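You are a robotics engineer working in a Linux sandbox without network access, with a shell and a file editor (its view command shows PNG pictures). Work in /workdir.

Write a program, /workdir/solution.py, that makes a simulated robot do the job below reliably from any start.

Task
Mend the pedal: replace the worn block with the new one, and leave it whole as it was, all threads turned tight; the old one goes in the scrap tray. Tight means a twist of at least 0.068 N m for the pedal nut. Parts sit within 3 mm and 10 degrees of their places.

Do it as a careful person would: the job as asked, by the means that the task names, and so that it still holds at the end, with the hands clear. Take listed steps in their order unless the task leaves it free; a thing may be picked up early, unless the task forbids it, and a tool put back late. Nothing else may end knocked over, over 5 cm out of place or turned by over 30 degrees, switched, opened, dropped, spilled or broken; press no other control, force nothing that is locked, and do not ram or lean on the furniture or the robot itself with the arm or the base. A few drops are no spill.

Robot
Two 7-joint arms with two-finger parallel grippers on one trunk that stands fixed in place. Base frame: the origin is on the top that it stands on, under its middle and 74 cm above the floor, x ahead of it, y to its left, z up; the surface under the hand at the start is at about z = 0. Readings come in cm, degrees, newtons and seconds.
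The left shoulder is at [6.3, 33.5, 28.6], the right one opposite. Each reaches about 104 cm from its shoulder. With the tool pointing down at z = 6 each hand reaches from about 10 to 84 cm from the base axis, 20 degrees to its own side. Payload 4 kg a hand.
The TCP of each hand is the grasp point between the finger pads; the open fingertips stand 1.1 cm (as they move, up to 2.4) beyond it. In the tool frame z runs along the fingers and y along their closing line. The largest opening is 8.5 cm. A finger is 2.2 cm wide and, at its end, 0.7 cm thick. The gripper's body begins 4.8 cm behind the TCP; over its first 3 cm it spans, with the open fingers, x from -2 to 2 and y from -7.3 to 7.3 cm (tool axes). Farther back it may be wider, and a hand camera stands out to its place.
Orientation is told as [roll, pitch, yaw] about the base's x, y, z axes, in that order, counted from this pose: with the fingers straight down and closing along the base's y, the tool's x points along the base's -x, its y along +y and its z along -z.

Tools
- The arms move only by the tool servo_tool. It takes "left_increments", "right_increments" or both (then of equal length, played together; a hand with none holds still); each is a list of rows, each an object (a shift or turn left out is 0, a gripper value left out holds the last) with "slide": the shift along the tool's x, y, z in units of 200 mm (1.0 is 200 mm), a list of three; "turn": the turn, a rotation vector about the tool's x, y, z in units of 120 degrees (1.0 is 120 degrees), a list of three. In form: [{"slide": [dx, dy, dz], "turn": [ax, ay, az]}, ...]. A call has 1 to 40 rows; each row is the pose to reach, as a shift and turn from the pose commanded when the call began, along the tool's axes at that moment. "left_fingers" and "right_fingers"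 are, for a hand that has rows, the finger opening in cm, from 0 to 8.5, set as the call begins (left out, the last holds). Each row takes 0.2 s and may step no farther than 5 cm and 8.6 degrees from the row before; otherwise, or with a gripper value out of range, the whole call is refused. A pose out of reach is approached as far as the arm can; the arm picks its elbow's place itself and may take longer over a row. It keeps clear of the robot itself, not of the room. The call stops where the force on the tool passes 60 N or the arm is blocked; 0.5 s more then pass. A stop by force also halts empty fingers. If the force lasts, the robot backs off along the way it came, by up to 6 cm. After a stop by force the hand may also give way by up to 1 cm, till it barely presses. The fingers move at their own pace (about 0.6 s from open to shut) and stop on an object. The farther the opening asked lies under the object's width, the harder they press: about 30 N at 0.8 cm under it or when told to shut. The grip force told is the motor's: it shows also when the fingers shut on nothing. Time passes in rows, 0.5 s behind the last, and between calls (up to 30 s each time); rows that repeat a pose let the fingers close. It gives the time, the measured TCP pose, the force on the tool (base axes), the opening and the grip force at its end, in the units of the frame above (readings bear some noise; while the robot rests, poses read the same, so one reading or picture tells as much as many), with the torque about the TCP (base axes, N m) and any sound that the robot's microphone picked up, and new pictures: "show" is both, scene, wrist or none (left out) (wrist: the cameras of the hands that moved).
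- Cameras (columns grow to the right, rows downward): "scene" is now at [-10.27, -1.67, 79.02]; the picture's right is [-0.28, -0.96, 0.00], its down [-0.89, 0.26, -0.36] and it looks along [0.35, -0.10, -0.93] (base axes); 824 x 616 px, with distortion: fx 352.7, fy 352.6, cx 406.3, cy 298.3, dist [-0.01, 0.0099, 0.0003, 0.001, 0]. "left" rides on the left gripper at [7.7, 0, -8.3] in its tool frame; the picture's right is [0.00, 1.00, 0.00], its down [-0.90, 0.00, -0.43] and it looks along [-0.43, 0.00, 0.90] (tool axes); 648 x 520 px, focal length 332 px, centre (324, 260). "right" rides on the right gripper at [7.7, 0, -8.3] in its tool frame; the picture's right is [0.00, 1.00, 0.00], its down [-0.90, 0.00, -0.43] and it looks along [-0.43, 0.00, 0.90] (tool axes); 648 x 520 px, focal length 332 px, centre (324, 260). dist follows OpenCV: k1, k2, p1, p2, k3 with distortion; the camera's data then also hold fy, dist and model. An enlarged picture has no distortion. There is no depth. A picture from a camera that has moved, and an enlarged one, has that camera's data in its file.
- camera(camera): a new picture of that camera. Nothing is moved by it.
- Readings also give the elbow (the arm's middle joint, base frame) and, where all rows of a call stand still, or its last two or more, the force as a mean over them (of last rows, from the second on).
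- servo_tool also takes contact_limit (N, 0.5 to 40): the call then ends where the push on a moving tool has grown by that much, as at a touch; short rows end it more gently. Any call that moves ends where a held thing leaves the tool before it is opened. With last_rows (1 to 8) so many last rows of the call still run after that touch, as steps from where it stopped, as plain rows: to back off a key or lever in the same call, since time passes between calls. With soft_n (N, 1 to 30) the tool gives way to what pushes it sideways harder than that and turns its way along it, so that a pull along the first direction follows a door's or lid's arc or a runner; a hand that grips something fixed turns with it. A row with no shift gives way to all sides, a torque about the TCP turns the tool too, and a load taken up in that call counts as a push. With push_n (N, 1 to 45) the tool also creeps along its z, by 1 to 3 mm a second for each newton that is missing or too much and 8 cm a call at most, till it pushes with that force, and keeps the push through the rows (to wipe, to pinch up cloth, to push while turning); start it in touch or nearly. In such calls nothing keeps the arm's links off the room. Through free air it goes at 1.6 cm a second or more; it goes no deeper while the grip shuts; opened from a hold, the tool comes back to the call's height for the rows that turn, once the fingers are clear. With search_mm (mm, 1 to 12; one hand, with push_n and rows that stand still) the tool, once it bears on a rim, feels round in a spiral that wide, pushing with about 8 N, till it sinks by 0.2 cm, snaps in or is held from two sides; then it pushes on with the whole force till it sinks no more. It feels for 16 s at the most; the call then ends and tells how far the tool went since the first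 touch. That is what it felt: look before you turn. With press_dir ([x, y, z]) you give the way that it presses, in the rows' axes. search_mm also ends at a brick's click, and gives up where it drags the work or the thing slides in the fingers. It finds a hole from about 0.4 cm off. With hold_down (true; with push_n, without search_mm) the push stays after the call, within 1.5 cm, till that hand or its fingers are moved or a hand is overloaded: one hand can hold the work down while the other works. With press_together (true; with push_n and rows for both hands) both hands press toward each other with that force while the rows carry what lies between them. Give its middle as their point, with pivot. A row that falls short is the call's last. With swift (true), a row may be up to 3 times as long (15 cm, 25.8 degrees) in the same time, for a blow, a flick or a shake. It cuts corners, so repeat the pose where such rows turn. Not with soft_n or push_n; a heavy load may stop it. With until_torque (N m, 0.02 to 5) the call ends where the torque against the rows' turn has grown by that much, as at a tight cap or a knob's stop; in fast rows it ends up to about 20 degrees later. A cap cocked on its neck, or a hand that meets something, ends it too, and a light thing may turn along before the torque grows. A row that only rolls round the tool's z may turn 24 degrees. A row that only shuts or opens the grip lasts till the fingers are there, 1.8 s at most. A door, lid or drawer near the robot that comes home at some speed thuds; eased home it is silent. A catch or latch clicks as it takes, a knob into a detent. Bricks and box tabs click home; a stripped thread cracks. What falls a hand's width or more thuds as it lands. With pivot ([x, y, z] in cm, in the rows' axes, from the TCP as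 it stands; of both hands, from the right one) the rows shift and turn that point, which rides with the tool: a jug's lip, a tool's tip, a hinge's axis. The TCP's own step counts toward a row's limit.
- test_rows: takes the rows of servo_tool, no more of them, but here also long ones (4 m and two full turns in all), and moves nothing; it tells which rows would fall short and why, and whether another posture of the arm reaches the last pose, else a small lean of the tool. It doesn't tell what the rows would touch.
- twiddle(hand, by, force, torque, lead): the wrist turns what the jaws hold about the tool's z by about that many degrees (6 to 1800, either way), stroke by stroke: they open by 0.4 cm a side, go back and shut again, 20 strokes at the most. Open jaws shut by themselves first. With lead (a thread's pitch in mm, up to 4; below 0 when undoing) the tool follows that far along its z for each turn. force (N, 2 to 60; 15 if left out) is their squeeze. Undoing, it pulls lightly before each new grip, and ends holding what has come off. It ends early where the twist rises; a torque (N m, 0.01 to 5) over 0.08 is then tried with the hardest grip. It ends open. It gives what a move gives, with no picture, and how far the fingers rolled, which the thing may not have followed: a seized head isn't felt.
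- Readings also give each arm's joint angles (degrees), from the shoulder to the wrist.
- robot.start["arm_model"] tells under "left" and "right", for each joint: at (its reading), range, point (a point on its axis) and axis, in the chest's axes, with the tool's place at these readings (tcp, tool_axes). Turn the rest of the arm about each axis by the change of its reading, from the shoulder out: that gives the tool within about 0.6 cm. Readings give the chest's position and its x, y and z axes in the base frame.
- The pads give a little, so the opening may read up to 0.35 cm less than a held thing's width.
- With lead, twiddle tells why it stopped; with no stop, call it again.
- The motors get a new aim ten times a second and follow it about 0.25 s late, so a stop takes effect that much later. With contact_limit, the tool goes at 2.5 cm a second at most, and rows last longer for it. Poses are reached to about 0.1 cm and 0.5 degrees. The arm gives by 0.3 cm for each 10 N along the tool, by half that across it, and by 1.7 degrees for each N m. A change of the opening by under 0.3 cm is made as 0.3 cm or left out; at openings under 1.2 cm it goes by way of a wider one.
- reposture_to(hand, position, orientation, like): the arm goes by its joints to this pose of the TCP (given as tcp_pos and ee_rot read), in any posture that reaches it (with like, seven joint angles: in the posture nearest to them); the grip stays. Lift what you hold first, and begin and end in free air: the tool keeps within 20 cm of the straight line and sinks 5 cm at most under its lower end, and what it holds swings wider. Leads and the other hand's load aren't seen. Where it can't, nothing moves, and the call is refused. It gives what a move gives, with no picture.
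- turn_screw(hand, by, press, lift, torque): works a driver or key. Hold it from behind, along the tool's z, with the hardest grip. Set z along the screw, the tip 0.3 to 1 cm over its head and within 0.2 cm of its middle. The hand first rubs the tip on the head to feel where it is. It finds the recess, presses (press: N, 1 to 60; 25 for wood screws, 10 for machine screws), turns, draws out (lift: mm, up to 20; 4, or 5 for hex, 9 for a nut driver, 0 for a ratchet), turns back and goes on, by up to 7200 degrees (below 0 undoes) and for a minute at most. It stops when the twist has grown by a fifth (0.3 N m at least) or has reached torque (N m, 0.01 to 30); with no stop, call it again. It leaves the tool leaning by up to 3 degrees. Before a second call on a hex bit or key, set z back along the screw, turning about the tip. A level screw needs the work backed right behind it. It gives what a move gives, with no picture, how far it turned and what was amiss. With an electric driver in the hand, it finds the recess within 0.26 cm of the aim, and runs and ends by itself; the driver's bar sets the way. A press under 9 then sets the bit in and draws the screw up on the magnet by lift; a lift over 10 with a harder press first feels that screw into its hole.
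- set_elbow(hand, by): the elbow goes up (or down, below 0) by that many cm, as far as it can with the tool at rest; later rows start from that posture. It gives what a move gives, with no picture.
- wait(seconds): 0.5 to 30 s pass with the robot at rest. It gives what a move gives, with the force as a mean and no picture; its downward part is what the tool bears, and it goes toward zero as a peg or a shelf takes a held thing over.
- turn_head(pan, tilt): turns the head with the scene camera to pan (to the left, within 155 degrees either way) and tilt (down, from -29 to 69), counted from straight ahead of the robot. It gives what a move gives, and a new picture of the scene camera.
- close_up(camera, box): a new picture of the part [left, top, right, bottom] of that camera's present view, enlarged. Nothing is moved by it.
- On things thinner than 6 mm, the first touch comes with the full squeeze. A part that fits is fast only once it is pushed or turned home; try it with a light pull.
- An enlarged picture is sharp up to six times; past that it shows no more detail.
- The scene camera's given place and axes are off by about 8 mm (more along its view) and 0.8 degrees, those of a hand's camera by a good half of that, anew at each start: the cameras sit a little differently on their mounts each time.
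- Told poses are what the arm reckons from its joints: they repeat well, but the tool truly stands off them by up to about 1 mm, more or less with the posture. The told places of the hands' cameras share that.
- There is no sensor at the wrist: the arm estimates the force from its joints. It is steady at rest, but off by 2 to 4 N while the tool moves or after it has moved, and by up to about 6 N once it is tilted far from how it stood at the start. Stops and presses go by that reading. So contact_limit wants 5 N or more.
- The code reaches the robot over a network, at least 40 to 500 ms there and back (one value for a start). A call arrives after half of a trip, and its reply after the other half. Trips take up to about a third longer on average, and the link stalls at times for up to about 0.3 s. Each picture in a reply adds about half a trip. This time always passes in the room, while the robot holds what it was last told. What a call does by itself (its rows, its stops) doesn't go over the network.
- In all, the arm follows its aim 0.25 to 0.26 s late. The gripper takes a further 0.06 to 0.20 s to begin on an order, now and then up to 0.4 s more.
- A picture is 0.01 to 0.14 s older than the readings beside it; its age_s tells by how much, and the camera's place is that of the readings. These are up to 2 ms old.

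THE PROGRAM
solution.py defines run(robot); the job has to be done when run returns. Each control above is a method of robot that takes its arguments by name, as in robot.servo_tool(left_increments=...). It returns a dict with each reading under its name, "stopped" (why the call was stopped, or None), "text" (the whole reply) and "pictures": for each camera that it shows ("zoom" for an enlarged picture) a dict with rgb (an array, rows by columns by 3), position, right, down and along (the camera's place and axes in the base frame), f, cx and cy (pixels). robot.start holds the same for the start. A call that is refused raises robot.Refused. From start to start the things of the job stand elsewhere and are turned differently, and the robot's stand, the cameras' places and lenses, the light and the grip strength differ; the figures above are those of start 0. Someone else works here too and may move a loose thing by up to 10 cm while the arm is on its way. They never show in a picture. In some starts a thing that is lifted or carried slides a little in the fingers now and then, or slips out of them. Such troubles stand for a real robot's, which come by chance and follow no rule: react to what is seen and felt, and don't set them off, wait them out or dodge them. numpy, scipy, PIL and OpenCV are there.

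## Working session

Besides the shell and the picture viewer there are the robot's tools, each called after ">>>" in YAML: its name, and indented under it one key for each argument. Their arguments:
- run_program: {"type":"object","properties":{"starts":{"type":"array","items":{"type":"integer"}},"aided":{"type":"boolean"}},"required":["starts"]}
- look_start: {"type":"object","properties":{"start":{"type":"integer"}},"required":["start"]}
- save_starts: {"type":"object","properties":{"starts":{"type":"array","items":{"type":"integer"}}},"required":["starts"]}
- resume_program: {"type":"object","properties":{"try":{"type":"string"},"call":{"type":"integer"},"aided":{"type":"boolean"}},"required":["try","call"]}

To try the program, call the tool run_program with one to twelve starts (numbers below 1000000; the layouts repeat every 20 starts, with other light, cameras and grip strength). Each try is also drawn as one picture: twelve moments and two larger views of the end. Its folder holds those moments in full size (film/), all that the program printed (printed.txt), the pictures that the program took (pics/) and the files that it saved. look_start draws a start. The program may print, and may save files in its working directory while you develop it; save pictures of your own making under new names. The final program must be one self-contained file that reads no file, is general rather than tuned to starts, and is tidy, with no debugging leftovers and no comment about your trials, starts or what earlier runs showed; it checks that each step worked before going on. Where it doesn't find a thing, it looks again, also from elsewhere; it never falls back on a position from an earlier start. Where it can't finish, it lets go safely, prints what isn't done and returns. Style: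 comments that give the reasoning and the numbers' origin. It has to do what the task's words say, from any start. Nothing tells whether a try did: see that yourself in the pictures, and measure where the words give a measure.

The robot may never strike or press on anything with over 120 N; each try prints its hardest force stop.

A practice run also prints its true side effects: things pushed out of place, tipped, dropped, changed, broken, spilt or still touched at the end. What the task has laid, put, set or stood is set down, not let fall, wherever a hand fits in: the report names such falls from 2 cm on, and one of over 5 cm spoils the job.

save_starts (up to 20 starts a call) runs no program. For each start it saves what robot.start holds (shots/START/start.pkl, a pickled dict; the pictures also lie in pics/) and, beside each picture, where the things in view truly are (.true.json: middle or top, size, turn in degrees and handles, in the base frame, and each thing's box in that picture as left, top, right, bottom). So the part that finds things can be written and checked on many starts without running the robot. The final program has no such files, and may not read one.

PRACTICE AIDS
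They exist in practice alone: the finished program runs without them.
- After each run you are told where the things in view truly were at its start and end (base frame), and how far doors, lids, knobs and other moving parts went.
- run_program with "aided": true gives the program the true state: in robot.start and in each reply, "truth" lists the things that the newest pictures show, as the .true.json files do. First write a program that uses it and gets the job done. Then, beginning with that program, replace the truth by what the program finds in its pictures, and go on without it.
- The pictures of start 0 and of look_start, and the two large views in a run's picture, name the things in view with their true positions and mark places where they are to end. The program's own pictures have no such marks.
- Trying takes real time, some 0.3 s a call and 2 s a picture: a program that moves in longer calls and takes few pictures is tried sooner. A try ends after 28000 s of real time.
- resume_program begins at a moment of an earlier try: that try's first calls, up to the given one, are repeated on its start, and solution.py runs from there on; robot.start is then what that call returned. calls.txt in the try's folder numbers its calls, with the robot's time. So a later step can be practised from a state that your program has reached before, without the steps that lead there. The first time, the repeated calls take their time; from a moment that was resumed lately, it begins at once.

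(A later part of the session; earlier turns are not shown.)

```bash
cd /workdir && cat src/b_vision.py
```

```text
# ----------------------------------------------------------------------------------------- vision

def ramp(x, none, full):
    return np.clip((x - none) / (full - none), 0, 1).astype(np.float32)


def sample(image, pixels, outside=None):
    pixels = pixels.astype(np.float32)
    border = cv2.BORDER_REPLICATE if outside is None else cv2.BORDER_CONSTANT
    return cv2.remap(image, pixels[..., 0], pixels[..., 1], cv2.INTER_LINEAR,
                     borderMode=border, borderValue=outside or 0)


class View:
    """A picture with its camera, its colour classes and the pixels that are hidden in it."""

    WOOD = np.array([0.24, 0.35])       # log(R/G) and log(G/B) of the board in neutral light

    def __init__(self, picture, mount=np.zeros(6), cast=np.zeros(2)):
        self.rgb = picture['rgb'].astype(np.float32)
        self.told = pose(picture['position'],
                         np.column_stack([picture[axis] for axis in ('right', 'down', 'along')]))
        self.f, self.centre = picture['f'], np.array([picture['cx'], picture['cy']]) - 0.5
        self.remount(mount)
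        self.hidden = np.zeros(self.rgb.shape[:2], np.float32)
        self.paint(cast)

    def remount(self, mount):
        self.camera = nudged(self.told, mount, self.told[:3, :3])

    def paint(self, cast):
        """Ratios of the channels hardly change with shade or exposure; the 8 calms dark pixels."""
        self.log = np.log(cv2.GaussianBlur(self.rgb, (0, 0), 0.8) + 8)
        rg = self.log[..., 0] - self.log[..., 1] - cast[0]
        gb = self.log[..., 1] - self.log[..., 2] - cast[1]
        self.light = self.log.mean(2)
        warm = ramp(rg + gb, 0.1, 0.35)
        level = np.median(self.light[warm > 0.5]) if warm.mean() > 0.05 else np.median(self.light)
        green = ramp(rg, 0, -0.25) * ramp(gb, 0, 0.2)
        self.colours = {
            'wood': warm * ramp(rg, 0.55, 0.4) * ramp(gb, 0.8, 0.6),
            'pale': ramp(self.light - level, -0.8, 0.2),
            'green': green,
            'blue': ramp(rg + gb, 0.55, 0.2) * (1 - green),     # its sides mirror the wood a little
            'red': ramp(rg - 0.5 * np.maximum(gb, 0), 0.2, 0.5),
            'brass': ramp(gb, 0.45, 0.75) * ramp(rg, -0.2, 0) * ramp(rg, 0.75, 0.55),
            'rubber': ramp(abs(rg) + abs(gb), 0.42, 0.2) * ramp(self.light - level, -0.1, -0.5),
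            'grey': ramp(abs(rg) + abs(gb), 0.56, 0.44) * ramp(rg + gb, -0.2, -0.05)}
        # Steel mirrors any colour, and faded rubber is as grey as the table: both differ from what is round them.
        around = np.log(cv2.medianBlur(self.rgb.astype(np.uint8), 71).astype(np.float32) + 8)
        change = self.log - around
        self.colours['odd'] = ramp(abs(change[..., 0] - change[..., 2]) + 0.3 * abs(change.mean(2)), 0.1, 0.35)
        self.colours['faded'] = self.colours['grey'] * self.colours['odd']

    def project(self, points):
        q = (points - self.camera[:3, 3]) @ self.camera[:3, :3]
        return q[..., :2] / np.maximum(q[..., 2:], 0.5) * self.f + self.centre

    def at_height(self, pixel, z):
        ray = self.camera[:3, :3] @ np.append((pixel - self.centre) / self.f, 1)
        return self.camera[:3, 3] + ray * (z - self.camera[2, 3]) / ray[2]

    def pixels_per_cm(self, point):
        return self.f / ((point - self.camera[:3, 3]) @ self.camera[:3, 2])

    def cover(self, bodies):
        mask = np.zeros(self.rgb.shape[:2], np.uint8)
        for body in bodies:
            cv2.fillConvexPoly(mask, cv2.convexHull(self.project(body).round().astype(np.int32)), 1)
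        return cv2.dilate(mask, np.ones((7, 7), np.uint8)).astype(np.float32)

    def share(self, colour, body):
        """How much of what is seen of a body has this colour."""
        seen = self.cover([body]) * (1 - self.hidden)
        return (seen * self.colours[colour]).sum() / (seen.sum() + 1)

    def contrast(self, colour, inner, outer):
        """How much two sets of pixels look like the inside and the outside of a part (up to 1)."""
        if colour not in (None, 'grey'):
            return sample(self.colours[colour], inner) - sample(self.colours[colour], outer)
        step = np.minimum(2 * np.linalg.norm(sample(self.log, inner) - sample(self.log, outer), axis=-1), 1)
        if colour:      # against the grey table only the step is left
            return (sample(self.colours[colour], inner) - 0.5 * sample(self.colours[colour], outer)) * (0.3 + 0.7 * step)
        return step

    def rim(self, outline, T):
        """Evenly spread points of an outline, in the part's frame, with their outward normals."""
        pixels = self.project(put(T, outline.points))
        a = cv2.convexHull(pixels.astype(np.float32), returnPoints=False).ravel()
        b = np.roll(a, -1)
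        sides = pixels[b] - pixels[a]
        lengths = np.linalg.norm(sides, axis=1) + 1e-9
        ends = np.cumsum(lengths)
        along = (np.arange(outline.samples) + 0.5) * ends[-1] / outline.samples
        k = np.searchsorted(ends, along)
        share = ((ends[k] - along) / lengths[k])[:, None]
        points = outline.points[a[k]] * share + outline.points[b[k]] * (1 - share)
        normals = sides[k, ::-1] * (1, -1) / lengths[k, None]
        beyond = put(np.linalg.inv(T), self.camera[:3, 3])[2] - outline.points[0, 2]
        keep = np.full(len(k), not outline.facing or outline.facing * beyond > 4)
        if outline.behind:
            mask = self.cover([put(T, body) for body in outline.behind])
            keep = sample(mask, self.project(put(T, points))[None])[0] < 0.5
        return points[keep], normals[keep]

    def edges(self, kind, T, reach):
        """For each visible rim point: the nearby edge in the picture, and whether there is one."""
        found = []
        for outline in kind.outlines:
            points, normals = self.rim(outline, T)
            if not len(points):
                continue
            pixels = self.project(put(T, points))
            steps = np.arange(-reach, reach + 0.5)
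            line = pixels[:, None] + steps[:, None] * normals[:, None]
            strength = np.mean([self.contrast(outline.colour, line - d * normals[:, None],
                                              line + d * normals[:, None]) for d in (1, 2, 3, 4)], 0)
            best = np.argmax(strength - 0.15 * abs(steps) / reach, 1)
            # The colour class picks the edge; the steepest change of the raw picture places it.
            fine = steps[best, None] + np.arange(-3, 3.1, 0.5)
            line = pixels[:, None] + fine[..., None] * normals[:, None]
            tangent = normals[:, None, ::-1] * (1, -1)
            profile = sum(sample(self.rgb, line + d * tangent) for d in (-1.5, -0.5, 0.5, 1.5))
            slope = ((profile[:, 2:] - profile[:, :-2]) ** 2).sum(2)
            weight = np.maximum(slope - 0.4 * slope.max(1, keepdims=True), 0) + 1e-6
            offset = (weight * fine[:, 1:-1]).sum(1) / weight.sum(1)
            seen = sample(self.hidden, pixels[None], outside=1)[0] < 0.5
            strong = strength[np.arange(len(best)), best] > 0.25
            found.append(np.column_stack([points, normals, (pixels * normals).sum(1) + offset,
                                          strong])[seen])
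        return np.vstack(found) if found else np.zeros((0, 7))

    def misses(self, edges, T):
        """Distances in pixels from the rim points to their edges."""
        return (self.project(put(T, edges[:, :3])) * edges[:, 3:5]).sum(1) - edges[:, 5]


def sweep(view, kind, poses, span, axes=np.eye(3)):
    """The pose, among these and their shifts within ±span, whose outline shows most contrast."""
    span, scale = np.array(span, float), view.pixels_per_cm(poses[0][:3, 3])
    step = max(span.max() / 10, 2.5 / scale)
    while True:
        shifts = box(*[np.arange(-(s // step), s // step + 1) * step for s in span]) @ axes.T
        gap = max(2.0, 0.8 * step * scale)
        results = []
        for T in poses:
            total, count = np.zeros(len(shifts)), np.zeros(len(shifts))
            for outline in kind.outlines:
                points, normals = view.rim(outline, T)
                if len(points):
                    pixels = view.project(put(T, points) + shifts[:, None])
                    seen = 1 - sample(view.hidden, pixels, outside=1)
                    contrast = view.contrast(outline.colour, pixels - gap * normals, pixels + gap * normals)
                    total += (contrast * seen).sum(1)
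                    count += seen.sum(1)
            scores = total / (count + 30)       # a few lucky points must not beat a whole rim
            results.append((scores.max(), pose(shifts[scores.argmax()]) @ T))
        results.sort(key=lambda result: -result[0])
        if step * scale < 4:
            return results[0][1]
        poses = [T for _, T in results[:4]]
        span, step = np.minimum(span, 1.5 * step), step / 3


def solve(misses, count, tolerance):
    """Robust least squares; the unknowns are in units of their prior spread."""
    x = np.zeros(count)
    for _ in range(5):
        r = misses(x)
        J = np.column_stack([(misses(x + e) - r) / 1e-3 for e in 1e-3 * np.eye(count)])
        # Neighbouring edge points err alike, so each counts as good to 2 pixels only.
        w = 1 / (1 + (r / tolerance) ** 2) / 2 ** 2
        x -= np.linalg.solve(J.T @ (w[:, None] * J) + np.eye(count), J.T @ (w * r) + x)
    return x


# quality: the share of the visible rim that lies on edges; seen: the visible share of the rim.
Fit = namedtuple('Fit', 'pose quality seen')


def fit(views, kind, start, spread, axes=np.eye(3), prior=None):
    """Moves a part till its outlines lie on the edges; spread limits its six ways to move."""
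    spread, T = np.array(spread, float), start
    prior = start if prior is None else prior
    for reach in (8, 4, 3):
        edges = [view.edges(kind, T, reach) for view in views]
        strong = [e[e[:, 6] > 0] for e in edges]
        base = T if reach == 8 else prior

        def misses(x):
            moved = nudged(base, x * spread, axes)
            return np.concatenate([view.misses(e, moved) for view, e in zip(views, strong)])

        T = nudged(base, solve(misses, 6, reach / 3) * spread, axes)
    hits = sum(((abs(view.misses(e, T)) < max(1.2, kind.slack * view.pixels_per_cm(T[:3, 3])))).sum()
               for view, e in zip(views, strong))
    visible = sum(len(e) for e in edges)
    result = Fit(T, hits / max(visible, 20), visible / len(views) / sum(o.samples for o in kind.outlines))
    DEV.fit(views, kind, result)  #dev
    return result


def blobs(view, colour, radius, most):
    """The pixels where a colour gathers over about that radius, the strongest first."""
    heat = cv2.GaussianBlur(view.colours[colour] * (1 - view.hidden), (0, 0), 0.6 * radius)
    size = 2 * int(2 * radius) + 1
    rows, columns = np.nonzero((heat >= cv2.dilate(heat, np.ones((size, size)))) & (heat > 0.25))
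    found = []
    for k in np.argsort(-heat[rows, columns]):
        pixel = np.array([columns[k], rows[k]], float)
        if len(found) < most and all(np.linalg.norm(pixel - other) > 2 * radius for other in found):
            found.append(pixel)
    return found
```

```bash
cd /workdir && cat src/c_hand.py
```

```text
# --------------------------------------------------------------------------------------- the hand

DOWN = np.diag([-1.0, 1.0, -1.0])
SHOULDER = np.array([6.3, -33.5, 28.6])
LEFT_SHOULDER = SHOULDER * (1, -1, 1)
LEFT_ROOM = 16          # nearer than this to the left shoulder, the right hand would meet the left arm
WRIST = 31.0            # from the TCP back to where the wrist's axes meet (arm_model)
UPPER_ARM, FOREARM = 42.1, 31.4
WIDEST = 8.5            # the fingers' opening
TOUCH = 5               # N; the least that the force estimate of a moving arm can tell


def tool_pose(state):
    """A state is x, y, z, yaw and a tilt about the closing line, which always stays level."""
    return pose(state[:3], turn('z', state[3]) @ DOWN @ turn('y', state[4]))


def middle_yaw(place):
    """The yaw that puts the last joint in the middle of its range, while the elbow is up."""
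    return heading(place[:2] - SHOULDER[:2]) - 180


def tool_state(T, about):
    yaw = nearest(heading(T[:3, 1]) - 90, about, 360)
    return np.array([*T[:3, 3], yaw, np.degrees(np.arctan2(T[2, 0], -T[2, 2]))])


def wrist_distance(state):
    return np.linalg.norm(put(tool_pose(state), (0, 0, -WRIST)) - SHOULDER)


def in_reach(state, leeway=0):
    """The elbow's range lets the wrist be 24.3 to 73.5 from the shoulder; some is kept in hand."""
    wrist = put(tool_pose(state), (0, 0, -WRIST))
    return 25.5 - leeway < wrist_distance(state) < 72.5 + leeway and abs(state[3] - middle_yaw(wrist)) < 155


def headroom(state, wanted):
    """How much of a wanted rise the arm can make; far out it cannot reach high."""
    while wanted > 0 and wrist_distance(state + (0, 0, wanted, 0, 0)) > 72.5:
        wanted -= 0.5
    return max(wanted, 0)


def tip(opening):
    """How far the fingertips stand beyond the TCP: they swing on links 5.7 long."""
    return np.sqrt(5.715 ** 2 - (opening / 2 - 0.5) ** 2) - 3.29


def finger_boxes(opening):
    """Pads, links and palm, as ranges along the tool's axes."""
    half, end = opening / 2, tip(opening)
    boxes = [((-2, 2), (-7.4, 7.4), (-7, -4.6))]
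    for side in (-1, 1):
        boxes.append(((-1.1, 1.1), sorted((side * half, side * (half + 1.4))), (end - 4, end)))
        boxes.append(((-2, 2), sorted((side * half, side * (half + 3.1))), (-6, end - 3.7)))
    return boxes


# The camera with its counterweight, the gripper's body and the wrist.
HOUSING_BOXES = [((-5.6, 9.8), (-1.8, 1.8), (-13, -7.8)), ((-3.8, 3.8), (-3.8, 3.8), (-13, -8)),
                 ((-5, 8), (-5, 5), (-31, -13))]


def hand_corners(opening):
    return np.vstack([box(*ranges) for ranges in finger_boxes(opening) + HOUSING_BOXES])


def clearance(state, openings, points):
    """The least distance from these points to the hand, at any of these openings; below 0 inside it."""
    local = put(np.linalg.inv(tool_pose(state)), points)
    boxes = np.array(sum(map(finger_boxes, openings), HOUSING_BOXES), float)[:, None]
    gaps = np.maximum(boxes[..., 0] - local, local - boxes[..., 1])
    return np.sqrt((np.maximum(gaps, 0) ** 2).sum(2).min(initial=100)) or gaps.max(2).min()


class Hand:
    """One arm: its latest readings and the ways to move it."""

    def __init__(self, robot, side):
        self.robot, self.side = robot, side
        self.holding = False                    # whether a loose part should be in the fingers
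        self.heard = ''                         # the sounds since this was last emptied
        self.read(robot.start)

    def read(self, reply):
        self.reply, side = reply, self.side
        self.place = np.array(reply[side + '_tcp_pos'], float)
        self.pose = pose(self.place, turn('xyz', reply[side + '_ee_rot']) @ DOWN)
        # Yaw is counted through whole turns; the last joint tells which turn it is in.
        self.joints = reply[side + '_joint angles']
        self.state = tool_state(self.pose, middle_yaw(self.place) + self.joints[6])
        self.yaw, self.tilt = self.state[3:]
        self.width = reply[side + '_gripper_width']
        self.force = np.array(reply.get(side + '_mean force', reply[side + '_wrist_force']), float)
        self.twist = reply[side + '_ft_torque'][2]  #dev
        self.heard += ''.join(line for line in reply['text'].splitlines() if line.startswith('heard'))
        DEV.reply(reply)  #dev

    def down(self):
        """Straight down, in the tool's axes."""
        return [float(v) for v in -self.pose[2, :3]]

    def increments(self, rows):
        """(shift, turn) rows in the tool's axes, in the robot's units."""
        return {self.side + '_increments': [
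            {'slide': [float(v) / 20 for v in shift], 'turn': [float(v) / 120 for v in spin]}
            for shift, spin in rows]}

    def play(self, rows, fingers=None, **options):
        """Tells whether the call was stopped."""
        if fingers is not None:
            options[self.side + '_fingers'] = float(min(fingers, WIDEST))
        DEV.before(self, rows, options)  #dev
        self.read(self.robot.servo_tool(**self.increments(rows), **options))
        stop = self.reply['stopped'] or ''
        if stop and 'as much as was asked' not in stop: print('   STOP', stop)  #dev
        if 'heard' in self.reply['text']: print('   HEARD', [l for l in self.reply['text'].split('\n') if 'heard' in l])  #dev
        if self.holding and ('left the tool' in stop or self.width < 0.2):
            raise Dropped('a part slipped out of the fingers')
        return bool(stop)

    def path(self, states, pace, swing):
        """Straight lines through these states, in steps of at most pace cm and swing degrees."""
        path = [self.state]
        for state in states:
            change = state - path[-1]
            count = max(np.linalg.norm(change[:3]) / pace, np.linalg.norm(change[3:]) / swing, 1)
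            path += list(np.linspace(path[-1], state, int(np.ceil(count)) + 1)[1:])
        return path

    def rows_for(self, path):
        rows, spin = [], np.zeros(3)
        for state in path:
            T = np.linalg.inv(self.pose) @ tool_pose(state)
            short = Rotation.from_matrix(T[:3, :3]).as_rotvec(degrees=True)
            long = short * (1 - 360 / max(np.linalg.norm(short), 1))    # the same turn, the other way
            spin = long if np.linalg.norm(long - spin) < np.linalg.norm(short - spin) - 90 else short
            rows.append((T[:3, 3], spin))
        return rows

    def can_follow(self, states):
        """Asks the robot, which also knows where its own body is in the way."""
        text = self.robot.test_rows(**self.increments(self.rows_for(self.path(states, 20, 40)[1:])))['text']
        if 'every row is in reach' not in text: print('   unreachable', np.round(states[-1], 1), text[28:150])  #dev
        return 'every row is in reach' in text

    def follow(self, states, pace=3.0, fingers=None, **options):
        """Goes through these states, by pace cm a row; tells whether it was stopped."""
        path = self.path(states, pace, 7.5)
        # The arm takes up a new aim only once it is 0.1 cm off, and solves big steps roughly:
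        # a last row of about 0.4 cm brings it home best.
        last = path[-1] - path[-2]
        size = max(np.linalg.norm(last[:3]) / 0.4, np.linalg.norm(last[3:]) / 2)
        if size > 2:
            path.insert(-1, path[-1] - last / size)
        return any(self.play(self.rows_for(path[first:first + 40]), fingers, **options)
                   for first in range(1, len(path), 40))

    def move(self, *states, **options):
        """Like follow, but the hand has to get there.  An arm that was bent by a load falls short once."""
        for way in (states, states[-1:]):
            if self.follow(way, **options):
                break
            miss = self.state - states[-1]
            if np.linalg.norm(miss[:3]) < 0.6 and np.linalg.norm(miss[3:]) < 3:
                return
            DEV.say('SHORT of %s' % np.round(states[-1], 1)); print([l for l in self.reply['text'].split('\n') if not l.startswith(('left_', 'right_', 'chest', 'head', 'clock'))])  #dev
        raise Failed('the arm did not get where it was sent')

    def rise(self, by, **options):
        self.move(self.state + (0, 0, by, 0, 0), **options)

    def feel(self, z, pace=0.12, limit=TOUCH, over=None):
        """Goes straight up or down to a height, or till something is felt; tells whether it was.

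        The stop comes 0.25 s late: at 0.12 cm a row that adds 0.15 cm, or 5 N.  The force
        estimate alone can stray by as much, so only a second stop in the same place counts."""
        state, before = np.array(self.state if over is None else over), np.inf
        state[2] = z
        while self.follow([state], pace if before == np.inf else min(pace, 0.2), contact_limit=limit):
            if abs(self.place[2] - before) < 0.12:
                return True
            if before != np.inf: print('   STOPPED AGAIN %.2f after %.2f' % (self.place[2], before))  #dev
            before = self.place[2]
        if before != np.inf: print('   FALSE STOP at %.2f, on to %.2f' % (before, self.place[2]))  #dev
        return False

    def grip(self, opening):
        self.play([((0, 0, 0), (0, 0, 0))] * 2, opening)

    def roll(self, by, rise=0.0, fingers=None, pace=15, **options):
        """Turns about the fingers' axis (counter-clockwise from above) from the commanded pose.

        That pose, unlike the measured one, isn't bent by what the fingers hold, so the axis
        stays put from stroke to stroke.  The fingers move first, in two rows that stand still."""
        shares = list(np.linspace(0, 1, int(np.ceil(abs(by) / pace)) + 1)[1:])
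        shares = [0, 0] * (fingers is not None) + shares[:-1] + [1 - min(0.5, 2 / abs(by)), 1]
        return self.play([((0, 0, -rise * s), (0, 0, -by * s)) for s in shares], fingers, **options)

    def rest(self):
        self.read(self.robot.wait(seconds=0.5))

    def raise_elbow(self):
        """Rolling the tool lets the elbow wander; high up it is clear of everything."""
        line = put(self.pose, (0, 0, -WRIST)) - SHOULDER
        length = np.linalg.norm(line)
        along = (length ** 2 + UPPER_ARM ** 2 - FOREARM ** 2) / (2 * length)
        out = np.sqrt(max(UPPER_ARM ** 2 - along ** 2, 0))
        top = SHOULDER[2] + (along * line[2] + out * np.linalg.norm(line[:2])) / length
        lack = top - self.reply[self.side + '_elbow'][2]
        if lack > 5:
            self.read(self.robot.set_elbow(hand=self.side, by=float(lack)))
            DEV.say('elbow raised by %.1f' % lack)  #dev

    def untangle(self):
        """Turns the shoulder to face the hand; with its back to it, the first joint runs out."""
        bearing = middle_yaw(self.place) + 180
        if abs(self.joints[0] - bearing) > 80:
            # On its way the hand may sink by 5 cm; from 42 cm it still clears the leaflet.
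            self.rise(max(42 - self.place[2], 0.5))
            like = [bearing, 15, 0, 80, 0, 85, np.clip(self.yaw - middle_yaw(self.place), -170, 170)]
            self.read(self.robot.reposture_to(hand=self.side, position=self.place.tolist(),
                                              orientation=self.reply[self.side + '_ee_rot'],
                                              like=[float(angle) for angle in like]))
            DEV.say('untangled %s' % self.joints)  #dev
```

```bash
cd /workdir && sed -n 1,420p src/d_job.py
```

```text
# ---------------------------------------------------------------------------------------- the job

KINDS = {'cap': CAP, 'first nut': NUT, 'second nut': NUT, 'end plate': PLATE,
         'worn block': WORN, 'new block': BLOCK, 'tray': TRAY,
         'worn block by its ends': laid_across(WORN), 'new block by its ends': laid_across(BLOCK)}
BLOCKS = 'worn block', 'new block'
SMALL = CAP, NUT        # the jaws can take these any way round
GOOD_FIT = 0.55         # true fits have most of their rim on edges, false ones under half
NUT_OPENING = 1.7       # clears the nut's corners (1.15), while the fingers clear the axle
PRISED = 1.09           # the opening once the jaws have slid 11 degrees off a nut's flats
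TWISTS = 0.1, 0.085     # N m; 0.068 are asked for, and a weak grip may slip at the first
STROKE = 180            # a multiple of 60, so that the next grip meets flats again
LEAD = PITCH * STROKE / 360
TILTS = -30, 59         # with the fingertips on the ground, the housing still clears it by 1.5 cm


def outline_of(points):
    """Points every 0.5 cm round a body's footprint."""
    ring = cv2.convexHull(points[:, :2].astype(np.float32))[:, 0]
    ring = cv2.approxPolyDP(ring, 0.05, True)[:, 0]
    return np.vstack([np.linspace(a, b, int(np.linalg.norm(b - a) / 0.5) + 1, endpoint=False)
                      for a, b in zip(ring, np.roll(ring, -1, 0))])


def walls(points):
    """Points on upright walls round a body, as high as its top."""
    return np.array([(x, y, z) for x, y in outline_of(points) for z in np.arange(points[:, 2].max(), -1, -0.8)])


def outside(body, points):
    """About how far points lie outside a body's footprint; below 0 inside it."""
    sides = ConvexHull(body[:, :2]).equations
    return (points[..., :2] @ sides[:, :2].T + sides[:, 2]).max(-1)


def turned(T, angles, axis=(0, 0, 1)):
    return [nudged(T, np.concatenate([np.zeros(3), angle * np.array(axis)])) for angle in angles]


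def all_yaws(kind, place, tipped):
    if tipped % 180:
        return [resting(kind, place, yaw, tipped) for yaw in range(0, 360, 10)]
    return [resting(kind, place, yaw, tipped) for yaw in range(0, kind.period, 10)]


def tipping(kind, T):
    """Which of its ways to lie a part is nearest to."""
    angle = np.degrees(np.arccos(np.clip(T[2, 2], -1, 1)))
    return min((0, *kind.falls), key=lambda way: abs(way - angle))


def opening_for(kind):
    return min(kind.width + 1.6, WIDEST)


def squared_yaw(kind, T, yaw):
    """The nearest yaw at which the jaws meet a part's sides squarely."""
    if on_end(T) or kind is PLATE:
        return nearest(heading(T[:3, 0]), yaw, kind.period)
    return nearest(heading(T[:3, 2]), yaw, 180)


def grasp(kind, T, yaw, tilt=0, shift=0, lower=0):
    """The state that grips a part at T near this yaw, and the part's pose once the jaws square it.
    The part comes to lie `shift` off the middle of the pads, and is held `lower` than usual."""
    if kind not in SMALL or abs(squared_yaw(kind, T, yaw) - yaw) < 15:
        yaw = squared_yaw(kind, T, yaw)
    tipped = np.degrees(np.arctan2(-turn('z', yaw)[:, 0] @ T[:3, 2], T[2, 2]))
    if abs(abs(tipped) - tipping(kind, T)) < 8:
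        tipped = tipping(kind, T) * (np.sign(tipped) if kind in SMALL else 1)   # a block's two ends are alike
    ground = ground_under(kind, T)
    T = resting(kind, ground, yaw, tipped)
    state = np.array([0, 0, 0, yaw, tilt], float)
    core = put(T, (0, 0, kind.grip + 0.3 - lower))
    state[:3] = core - put(tool_pose(state), (shift, 0, tip(kind.width)))
    tips = put(tool_pose(state), box((-1.1, 1.1), [0], [tip(kind.width)]))
    # The fingertips go to the ground, but only just past the middle of a part that is propped up.
    propped = not on_end(T) and core[2] - ground[2] > 1.6
    state[2] += (core[2] - 0.6 if propped else ground[2] + kind.grip * on_end(T)) - tips[:, 2].min()
    return state, T


def upright_tilt(in_hand):
    """The hand's tilt at which a part with this pose in its frame stands upright."""
    return nearest(np.degrees(np.arctan2(in_hand[0, 2], -in_hand[2, 2])), 45, 360)


def putting(kind, in_hand):
    """The hand's tilt for putting a part down as nearly upright as can be, and how it then lies.
    Cap and nut tip over only beyond 45 degrees, so from 35 they right themselves."""
    upright = upright_tilt(in_hand)
    if kind in SMALL and abs(upright) < 20:
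        return 0, 0
    for way in (0, 90, -90):
        slack = 35 if kind in SMALL and way == 0 else 10
        if TILTS[0] - slack < upright - way < TILTS[1] + slack and (way or kind is not WORN or upright < 40):
            return np.clip(upright - way, *TILTS), abs(way)
    return 0, 180


class Job:

    def __init__(self, robot):
        self.robot = robot
        self.hand = Hand(robot, 'right')
        self.lens = View(robot.start['pictures']['right'])  # for aiming enlarged pictures
        self.lens_on_tool = np.linalg.inv(self.hand.pose) @ self.lens.told
        self.mount, self.cast = np.zeros(6), np.zeros(2)    # the camera's errors of pose and colour
        self.pedal = self.board = self.leaflet = None       # their poses
        self.seats = {}                                     # name -> y and height of its foot on the pedal
        self.seated = set()                                 # the names of the parts that are on it
        self.lying = {}                                     # name -> pose, of the loose things
        self.held, self.in_hand = None, None                # a name, and its pose in the tool's frame
        self.square = False                                 # whether it is held well enough to be fitted
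        self.marks = np.zeros((0, 2))                       # where else the wood is not bare
        self.fallen = set()                                 # the names of the parts that have slipped out
        self.used = []                                      # name, place and yaw of each putting down
        self.to_do = ([(self.strip, name) for name in ('cap', 'first nut', 'second nut', 'end plate')]
                      + [(self.scrap, 'worn block')]
                      + [(self.refit, name) for name in ('new block', 'end plate', 'first nut', 'second nut', 'cap')])
        DEV.job = self  #dev

    # ------------------------------------------------------------------------------------ looking

    def look(self, points=None, hide=()):
        """A picture from the hand, enlarged to show these points; the fingers are masked."""
        hand = self.hand
        if points is None:
            picture = DEV.got(self.robot.camera(camera='right'))['pictures']['right']  #dev
            picture = self.robot.camera(camera='right')['pictures']['right']  #final
        else:
            self.lens.told = hand.pose @ self.lens_on_tool
            self.lens.remount(self.mount)
            size = np.array(self.lens.rgb.shape[1::-1])
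            pixels = np.clip(self.lens.project(points), 0, size)
            low, high = pixels.min(0) - 10, pixels.max(0) + 10
            half = size / 2 / np.clip((size / (high - low)).min(), 1, 6)
            middle = np.clip((low + high) / 2, half, size - half)
            corners = [int(round(v)) for v in (*(middle - half), *(middle + half))]
            picture = DEV.got(self.robot.close_up(camera='right', box=corners))['pictures']['zoom']  #dev
            picture = self.robot.close_up(camera='right', box=corners)['pictures']['zoom']  #final
        view = View(picture, self.mount, self.cast)
        fingers = [put(hand.pose, box(*ranges)) for ranges in finger_boxes(hand.width)]
        view.hidden = view.cover(fingers + list(hide))
        DEV.keep(picture)  #dev
        return view

    def on_pedal(self, y, z):
        return put(self.pedal, (0, y, z))

    def on_top(self, level):
        return level > self.pedal[2, 3] + PLATE_SEAT - 2

    def grounded(self, places):
        """These places at the height of the table, the board or the tray's floor."""
        places = np.array(places, float)
        places[..., 2] = self.board[2, 3] - BOARD_TOP * ~within(self.board, BOARD_HALF, places)
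        if 'tray' in self.lying:
            tray = self.lying['tray']
            places[..., 2] = np.where(within(tray, TRAY_INSIDE, places), tray[2, 3] + TRAY_FLOOR, places[..., 2])
        return places

    def pedal_bodies(self):
        """The base first, then the frame."""
        frame = [FRAME_BODY]
        if not self.seated & set(BLOCKS):
            frame = [body * (1, np.sign(self.seats['worn block'][0]), 1) for body in OPEN_FRAME]
        return [put(self.pedal, body) for body in (BASE_BODY, *frame)]

    def loose_bodies(self, *but):
        return [put(T, KINDS[name].body) for name, T in self.lying.items() if name not in but]

    def load(self):
        return [put(self.hand.pose @ self.in_hand, KINDS[self.held].body)] if self.held else []

    def seated_nuts(self):
        return [NUT_BODY + self.on_pedal(*self.seats[name]) for name in self.seated if KINDS[name] is NUT]

    def look_alikes(self, name, level=0):
        """What may hide a thing at this height or be taken for it."""
        bodies = self.load() + self.loose_bodies(name, 'tray')
        if KINDS[name] in SMALL:                # red and brass stand out even on the pedal
            return bodies + self.seated_nuts()
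        if self.on_top(level):
            return bodies
        # A part may lie on the base, whose sides are as dark and as long as a block.
        return bodies + self.pedal_bodies()[1:] + [put(self.pedal, side) for side in BASE_SIDES]

    def find_pedal(self, view):
        """The best fits for a red cap over a blue base that stands on wood, the best first."""
        radius, fits = 1.3 * view.f / (view.camera[2, 3] - PEDAL_TOP), []
        for pixel in blobs(view, 'red', radius, 12):
            x, y, _ = view.at_height(pixel, BOARD_TOP + PEDAL_TOP - 0.5)
            if 5 < x < 70 and abs(y) < 60:
                poses = turned(pose((x, y, BOARD_TOP)), range(-90, 90, 10))
                start = sweep(view, CAPPED_PEDAL, poses, (1, 1, 0))
                fits.append(fit([view], CAPPED_PEDAL, start, (1, 1, 1, 1, 1, 10)))
        best = max(fits, key=lambda result: result.quality, default=None)
        if best and best.quality > 0.65:
            self.pedal = pose((*best.pose[:2, 3], BOARD_TOP), turn('z', nearest(heading(best.pose[:3, 0]), 0, 180)))
            return True
        return False

    def spot_pedal(self):
        """Finds the pedal to 2 cm with the head."""
        if not self.find_pedal(View(self.robot.start['pictures']['scene'])) and not any(
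                self.find_pedal(View(self.robot.turn_head(pan=pan, tilt=tilt)['pictures']['scene']))
                for pan, tilt in ((0, 68), (30, 55), (-30, 55), (0, 40))):
            raise Failed('no pedal is to be seen')

    def park_left_hand(self):
        """Out to the left, and so high that its upper arm leans away from the board."""
        left = Hand(self.robot, 'left')
        goal = np.array([26, max(self.pedal[1, 3] + 48, 46), 50, *left.state[3:]])
        left.follow([goal])
        print('   left parked', left.place, left.joints, left.reply['left_elbow'])  #dev
        if np.linalg.norm(left.place - goal[:3]) > 3:
            left.read(self.robot.reposture_to(hand='left', position=goal[:3].tolist(), orientation=[0, 0, 0]))
        self.hand.read(left.reply)

    def overview(self, offset=(0, 0), yaw=0):
        """A whole picture from 40 cm over the board, the camera right above the pedal."""
        state = np.array([*(self.pedal[:2, 3] + offset + 6 * turn('z', yaw)[:2, 0]), 33, yaw, 0])
        for _ in range(20):
            if in_reach(state) and np.linalg.norm(state[:2] - LEFT_SHOULDER[:2]) > 20:
                break
            state[:2] += 0.1 * ((30, 0) - state[:2])
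        self.travel(state, fingers=None if self.held else WIDEST)
        return self.look(hide=self.load())

    def calibrate(self):
        """Finds how the camera really sits on the hand, from four sides of the pedal."""
        view = self.overview()
        if not self.find_pedal(view):
            return False
        around = put(self.pedal, box((-6.5, -5.5, 5.5, 6.5), np.arange(-6, 7), [0]))
        wood = sample(view.log, view.project(around)[None])[0]
        self.cast = np.median(wood[:, :2] - wood[:, 1:], 0) - View.WOOD
        place, yaw = self.pedal[:3, 3], heading(self.pedal[:3, 0])
        whole = replace(CAPPED_PEDAL, outlines=CAPPED_PEDAL.outlines + [SEATED_PLATE])
        views, edges = [], []
        for side, ahead, z in ((0, 0, 21), (-90, 4, 24), (-180, 0, 21), (-270, 0, 22), (-90, 0, 20)):
            state = np.array([*(place[:2] + ahead * turn('z', yaw + side)[:2, 0]), z, yaw + side, 0])
            if not self.hand.can_follow(self.route(state)):
                continue
            self.travel(state)
            view = self.look(put(self.pedal, PEDAL.body * (1.3, 1.2, 1)))
            T = sweep(view, CAPPED_PEDAL, [self.pedal], (2, 2, 0))
            T = sweep(view, CAPPED_PEDAL, turned(T, (-2, 0, 2)), (0.6, 0.6, 1.2))
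            T = fit([view], CAPPED_PEDAL, T, (1, 1, 1, 1, 1, 2)).pose
            result = fit([view], whole, T, (1, 1, 1, 1, 1, 2))
            if result.quality > GOOD_FIT:
                found = view.edges(whole, result.pose, 3)
                views.append(view)
                edges.append(found[found[:, 6] > 0])
        if len(views) < 3:
            return False
        # The pedal stands level at its nominal height; the camera is off by some mm and half a degree.
        spread = np.array([2, 2, 0, 0, 0, 3, 0.6, 0.6, 0.6, 0.6, 0.6, 0.6])

        def misses(x):
            for each in views:
                each.remount((x * spread)[6:])
            T = nudged(self.pedal, (x * spread)[:6])
            return np.concatenate([each.misses(e, T) for each, e in zip(views, edges)])

        x = solve(misses, 12, 20)
        x += solve(lambda more: misses(x + more), 12, 1)
        print('   cal', np.round(x * spread, 2), 'misses', np.percentile(abs(misses(x)), [50, 85]).round(2), 'cast', self.cast.round(2))  #dev
        if np.percentile(abs(misses(x)), 85) > 3:           # the pedal has been moved meanwhile
            return False
        self.pedal, self.mount = nudged(self.pedal, (x * spread)[:6]), (x * spread)[6:]
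        self.tell_worn_block(views)
        return self.touch_pedal() and self.find_board()

    def tell_worn_block(self, views):
        """The worn block has faded to grey-brown; the sound one is black."""
        paler = 0
        for view in views:
            across = put(np.linalg.inv(self.pedal), view.camera[:3, 3])[0]
            if abs(across) > 5:
                for side in (-1, 1):
                    face = box([1.2 * np.sign(across)], side * ROD_Y + np.linspace(-0.9, 0.9, 7),
                               BLOCK_SEAT + np.linspace(1, 6, 11))
                    paler += side * np.median(sample(view.light, view.project(put(self.pedal, face))[None]))
        print('   paler', paler)  #dev
        if abs(paler) < 0.1:
            raise Failed('the worn block cannot be told from the sound one')
        y = np.sign(paler) * ROD_Y
        self.seats = {'cap': (0, PLATE_TOP), 'first nut': (y, PLATE_TOP), 'second nut': (-y, PLATE_TOP),
                      'end plate': (0, PLATE_SEAT), 'worn block': (y, BLOCK_SEAT), 'new block': (y, BLOCK_SEAT)}
        self.seated = set(self.seats) - {'new block'}

    def touch_top(self, y, height, limit=TOUCH):
        """Feels with shut fingers how much higher than thought a place on the pedal is."""
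        hand = self.hand
        state = np.array([*self.on_pedal(y, height + tip(0)), hand.yaw, 0])
        hand.move(state + (0, 0, 1.2, 0, 0), fingers=0)
        hand.feel(state[2] - 1.2, limit=limit)
        error = hand.place[2] - state[2]
        DEV.say('touched top, error %.2f' % error)  #dev
        hand.rise(2.5)
        return error

    def touch_pedal(self):
        """A camera that sits higher looks like a pedal that stands lower; a touch tells which."""
        error = self.touch_top(0, PEDAL_TOP)
        if abs(error) > 1:
            return False
        self.pedal[2, 3] += error
        self.mount[:3] += self.lens_on_tool[:3, :3].T @ (0, 0, -error)
        return True

    def find_board(self):
        view = self.overview()
        view.hidden = np.maximum(view.hidden, view.cover(self.pedal_bodies()))
        start = sweep(view, BOARD, turned(self.pedal, range(-45, 46, 3)), (12, 12, 0))
        result = fit([view], BOARD, start, (1, 1, 0, 0, 0, 3))
        self.board = result.pose
        # The leaflet stands behind the board; unless it is seen, it is taken to stand right at the edge.
        self.leaflet = self.board @ pose((BOARD_HALF[0], 0, -BOARD_TOP))
        view.hidden = np.maximum(view.hidden, view.cover([put(self.board, BOARD_BODY)]))
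        start = sweep(view, LEAFLET, turned(self.leaflet @ pose((7, 0, 0)), range(-21, 22, 3)), (7, 16, 0))
        start = sweep(view, LEAFLET, turned(start, range(-4, 5)), (1.5, 1.5, 0))
        foot = fit([view], LEAFLET, start, (1, 1, 0, 0, 0, 3))
        if foot.quality > 0.3:                  # its upper side is no edge, so 0.6 is the most
            self.leaflet = foot.pose
        return result.quality > GOOD_FIT

    def see_pedal(self):
        """Looks where the pedal's base is now; tells whether it stood where it was thought to."""
        before = self.pedal[:3, 3].copy()
        for span in (0.6, 3, 12):
            if span > 5:
                view = self.overview()
            else:
                view = self.look(put(self.pedal, BASE_BODY * (1 + span / 4, 1 + span / 5, 1)), self.load())
            start = sweep(view, PEDAL, turned(self.pedal, span * np.arange(-4, 5)), (span, span, 0))
            result = fit([view], PEDAL, start, (1, 1, 0, 0, 0, 5))
            print('      pedal truth', DEV.tr('body'))  #dev
            if result.quality > 0.7 and result.seen > 0.2:
                self.pedal = result.pose
                return span < 5 and np.linalg.norm(self.pedal[:3, 3] - before) < 1
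        raise Failed('the pedal is out of sight')

    def see_held(self):
        """Measures where the part sits in the fingers; tells whether it can be fitted like that."""
        kind, tool = KINDS[self.held], self.hand.pose
        if kind in SMALL and not self.square:
            return False
        expected, axes = tool @ self.in_hand, tool[:3, :3]
        view = self.look(put(expected, box((-0.5, 0.5), [0], (-0.5, 0.2))[:, None] + kind.body * 1.15).reshape(-1, 3))
        spin = 3 if kind is PLATE else 0.5      # the plate's round sides don't square it
        start = sweep(view, kind, [expected], (0.2, 0.1, 0), axes)
        result = fit([view], kind, start, (0.3, 0.1, 0.05, 0.5, 0.3, spin), axes)
        print('      in hand', DEV.rel(tool, expected), '->', DEV.rel(tool, result.pose), 'q %.2f' % result.quality, 'truth', DEV.held_truth())  #dev
        moved = np.linalg.norm(result.pose[:3, 3] - expected[:3, 3]) > 0.25
        if moved or result.quality < 0.7:
            # The jaws leave it three ways to slide: along them, down and round their closing line.
            pads = put(tool, (0, 0, tip(kind.width) - 0.5))
            swings = [pose(pads) @ T @ pose(-pads) @ expected for T in turned(np.eye(4), range(-24, 25, 3), axes[:, 1])]
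            slid = fit([view], kind, sweep(view, kind, swings, (1, 0.1, 1), axes), (0.5, 0.1, 0.5, 0.5, 8, spin), axes)
            print('   SLIDSEEN', self.held, DEV.rel(tool, slid.pose), 'q %.2f after %.2f' % (slid.quality, result.quality), DEV.held_truth())  #dev
            if moved or slid.quality > result.quality + 0.1:
                if kind in SMALL:               # only on a long part does the picture tell the three apart
                    self.square = False
                    return False
                result = slid
        if result.quality > 0.4:
            self.in_hand = np.linalg.inv(tool) @ result.pose
        return result.quality > GOOD_FIT and self.square and self.sits_square()

    def doubt(self, view, name, T):
        """How much speaks against a thing being at T, on the scale of a fit's quality."""
        kind = KINDS[name]
        if kind is PLATE:                       # seen edge-on, it would fit any straight edge
            sight = view.camera[:3, 3] - T[:3, 3]
            return abs(T[:3, 2] @ sight) < 0.55 * np.linalg.norm(sight)
        if name not in BLOCKS:
            return 0
        # A block's outline is a plain box, which other edges suggest too, and which hardly tells how it
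        # leans.  But nothing can run through a block, and it has to be borne on both sides of its middle.
        local = put(np.linalg.inv(T), self.obstacles(-1, name)) - (0, 0, 3.8)
        gaps = (abs(local) - (1.1, 1.1, 3.8)).max(1)
        ends = put(T, [(0, 0, 0), (0, 0, 7.6)])
        down = ends[:, 2] - self.grounded(ends)[:, 2] < 1.9
        borne = np.append(local[gaps < 0.6, 2], np.array([-3.8, 3.8])[down])
        steady = down.any() and abs(T[2, 2]) > 0.99 or np.any(borne < 0.7) and np.any(borne > -0.7)
        filled = view.share(kind.outlines[0].colour, put(T, kind.body)) > 0.5
        return 0.3 * (gaps.min() < -0.5 or not steady) + (not filled)

    def examine(self, name, place, span, last=None):
        """Looks closely at a place for a thing, which is likely to lie as it was last seen."""
        kind = KINDS[name]
        poses = {way: all_yaws(kind, place, way) for way in (0, *kind.falls)}
        extent = np.vstack([put(T, kind.body) for each in poses.values() for T in each[::3]])
        view = self.look((extent[:, None] + box((-span, span), (-span, span), [0])).reshape(-1, 3),
                         self.look_alikes(name, place[2]))

        def merit(starts, spread, bonus):
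            result = fit([view], kind, sweep(view, kind, starts, (span, span, 0)), spread)
            if name in BLOCKS: print('         doubt %.2f' % self.doubt(view, name, result.pose))  #dev
            return (result.quality + bonus - self.doubt(view, name, result.pose)) * (result.seen > 0.3), result

        usual = 0 if last is None else tipping(kind, last)
        fits = [merit(each, (1, 1, 0.05, 3, 3, 10), 0.1 * (way == usual)) for way, each in poses.items()]
        if kind.leans and max(fits, key=itemgetter(0))[0] < 0.85:
            # With so many more poses to choose from, a leaning one has to fit clearly better.
            leaning = [[resting(kind, place, yaw, way, spin) for yaw, spin in product(range(0, 360, 20), kind.spins)]
                       for way in kind.leans]
            leaning += [[last]] * (last is not None)
            if name not in BLOCKS:
                leaning = [[T for each in leaning for T in each if not self.doubt(view, name, T)]]
            fits += [merit(each, (1, 1, 0.7, 10, 10, 10), -0.15 * (name not in BLOCKS)) for each in leaning]
        print('      truth', DEV.tr(name.split()[-1]))  #dev
        best, result = max(fits, key=itemgetter(0))
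        return result._replace(quality=min(best, result.quality))

    def see(self, name):
```

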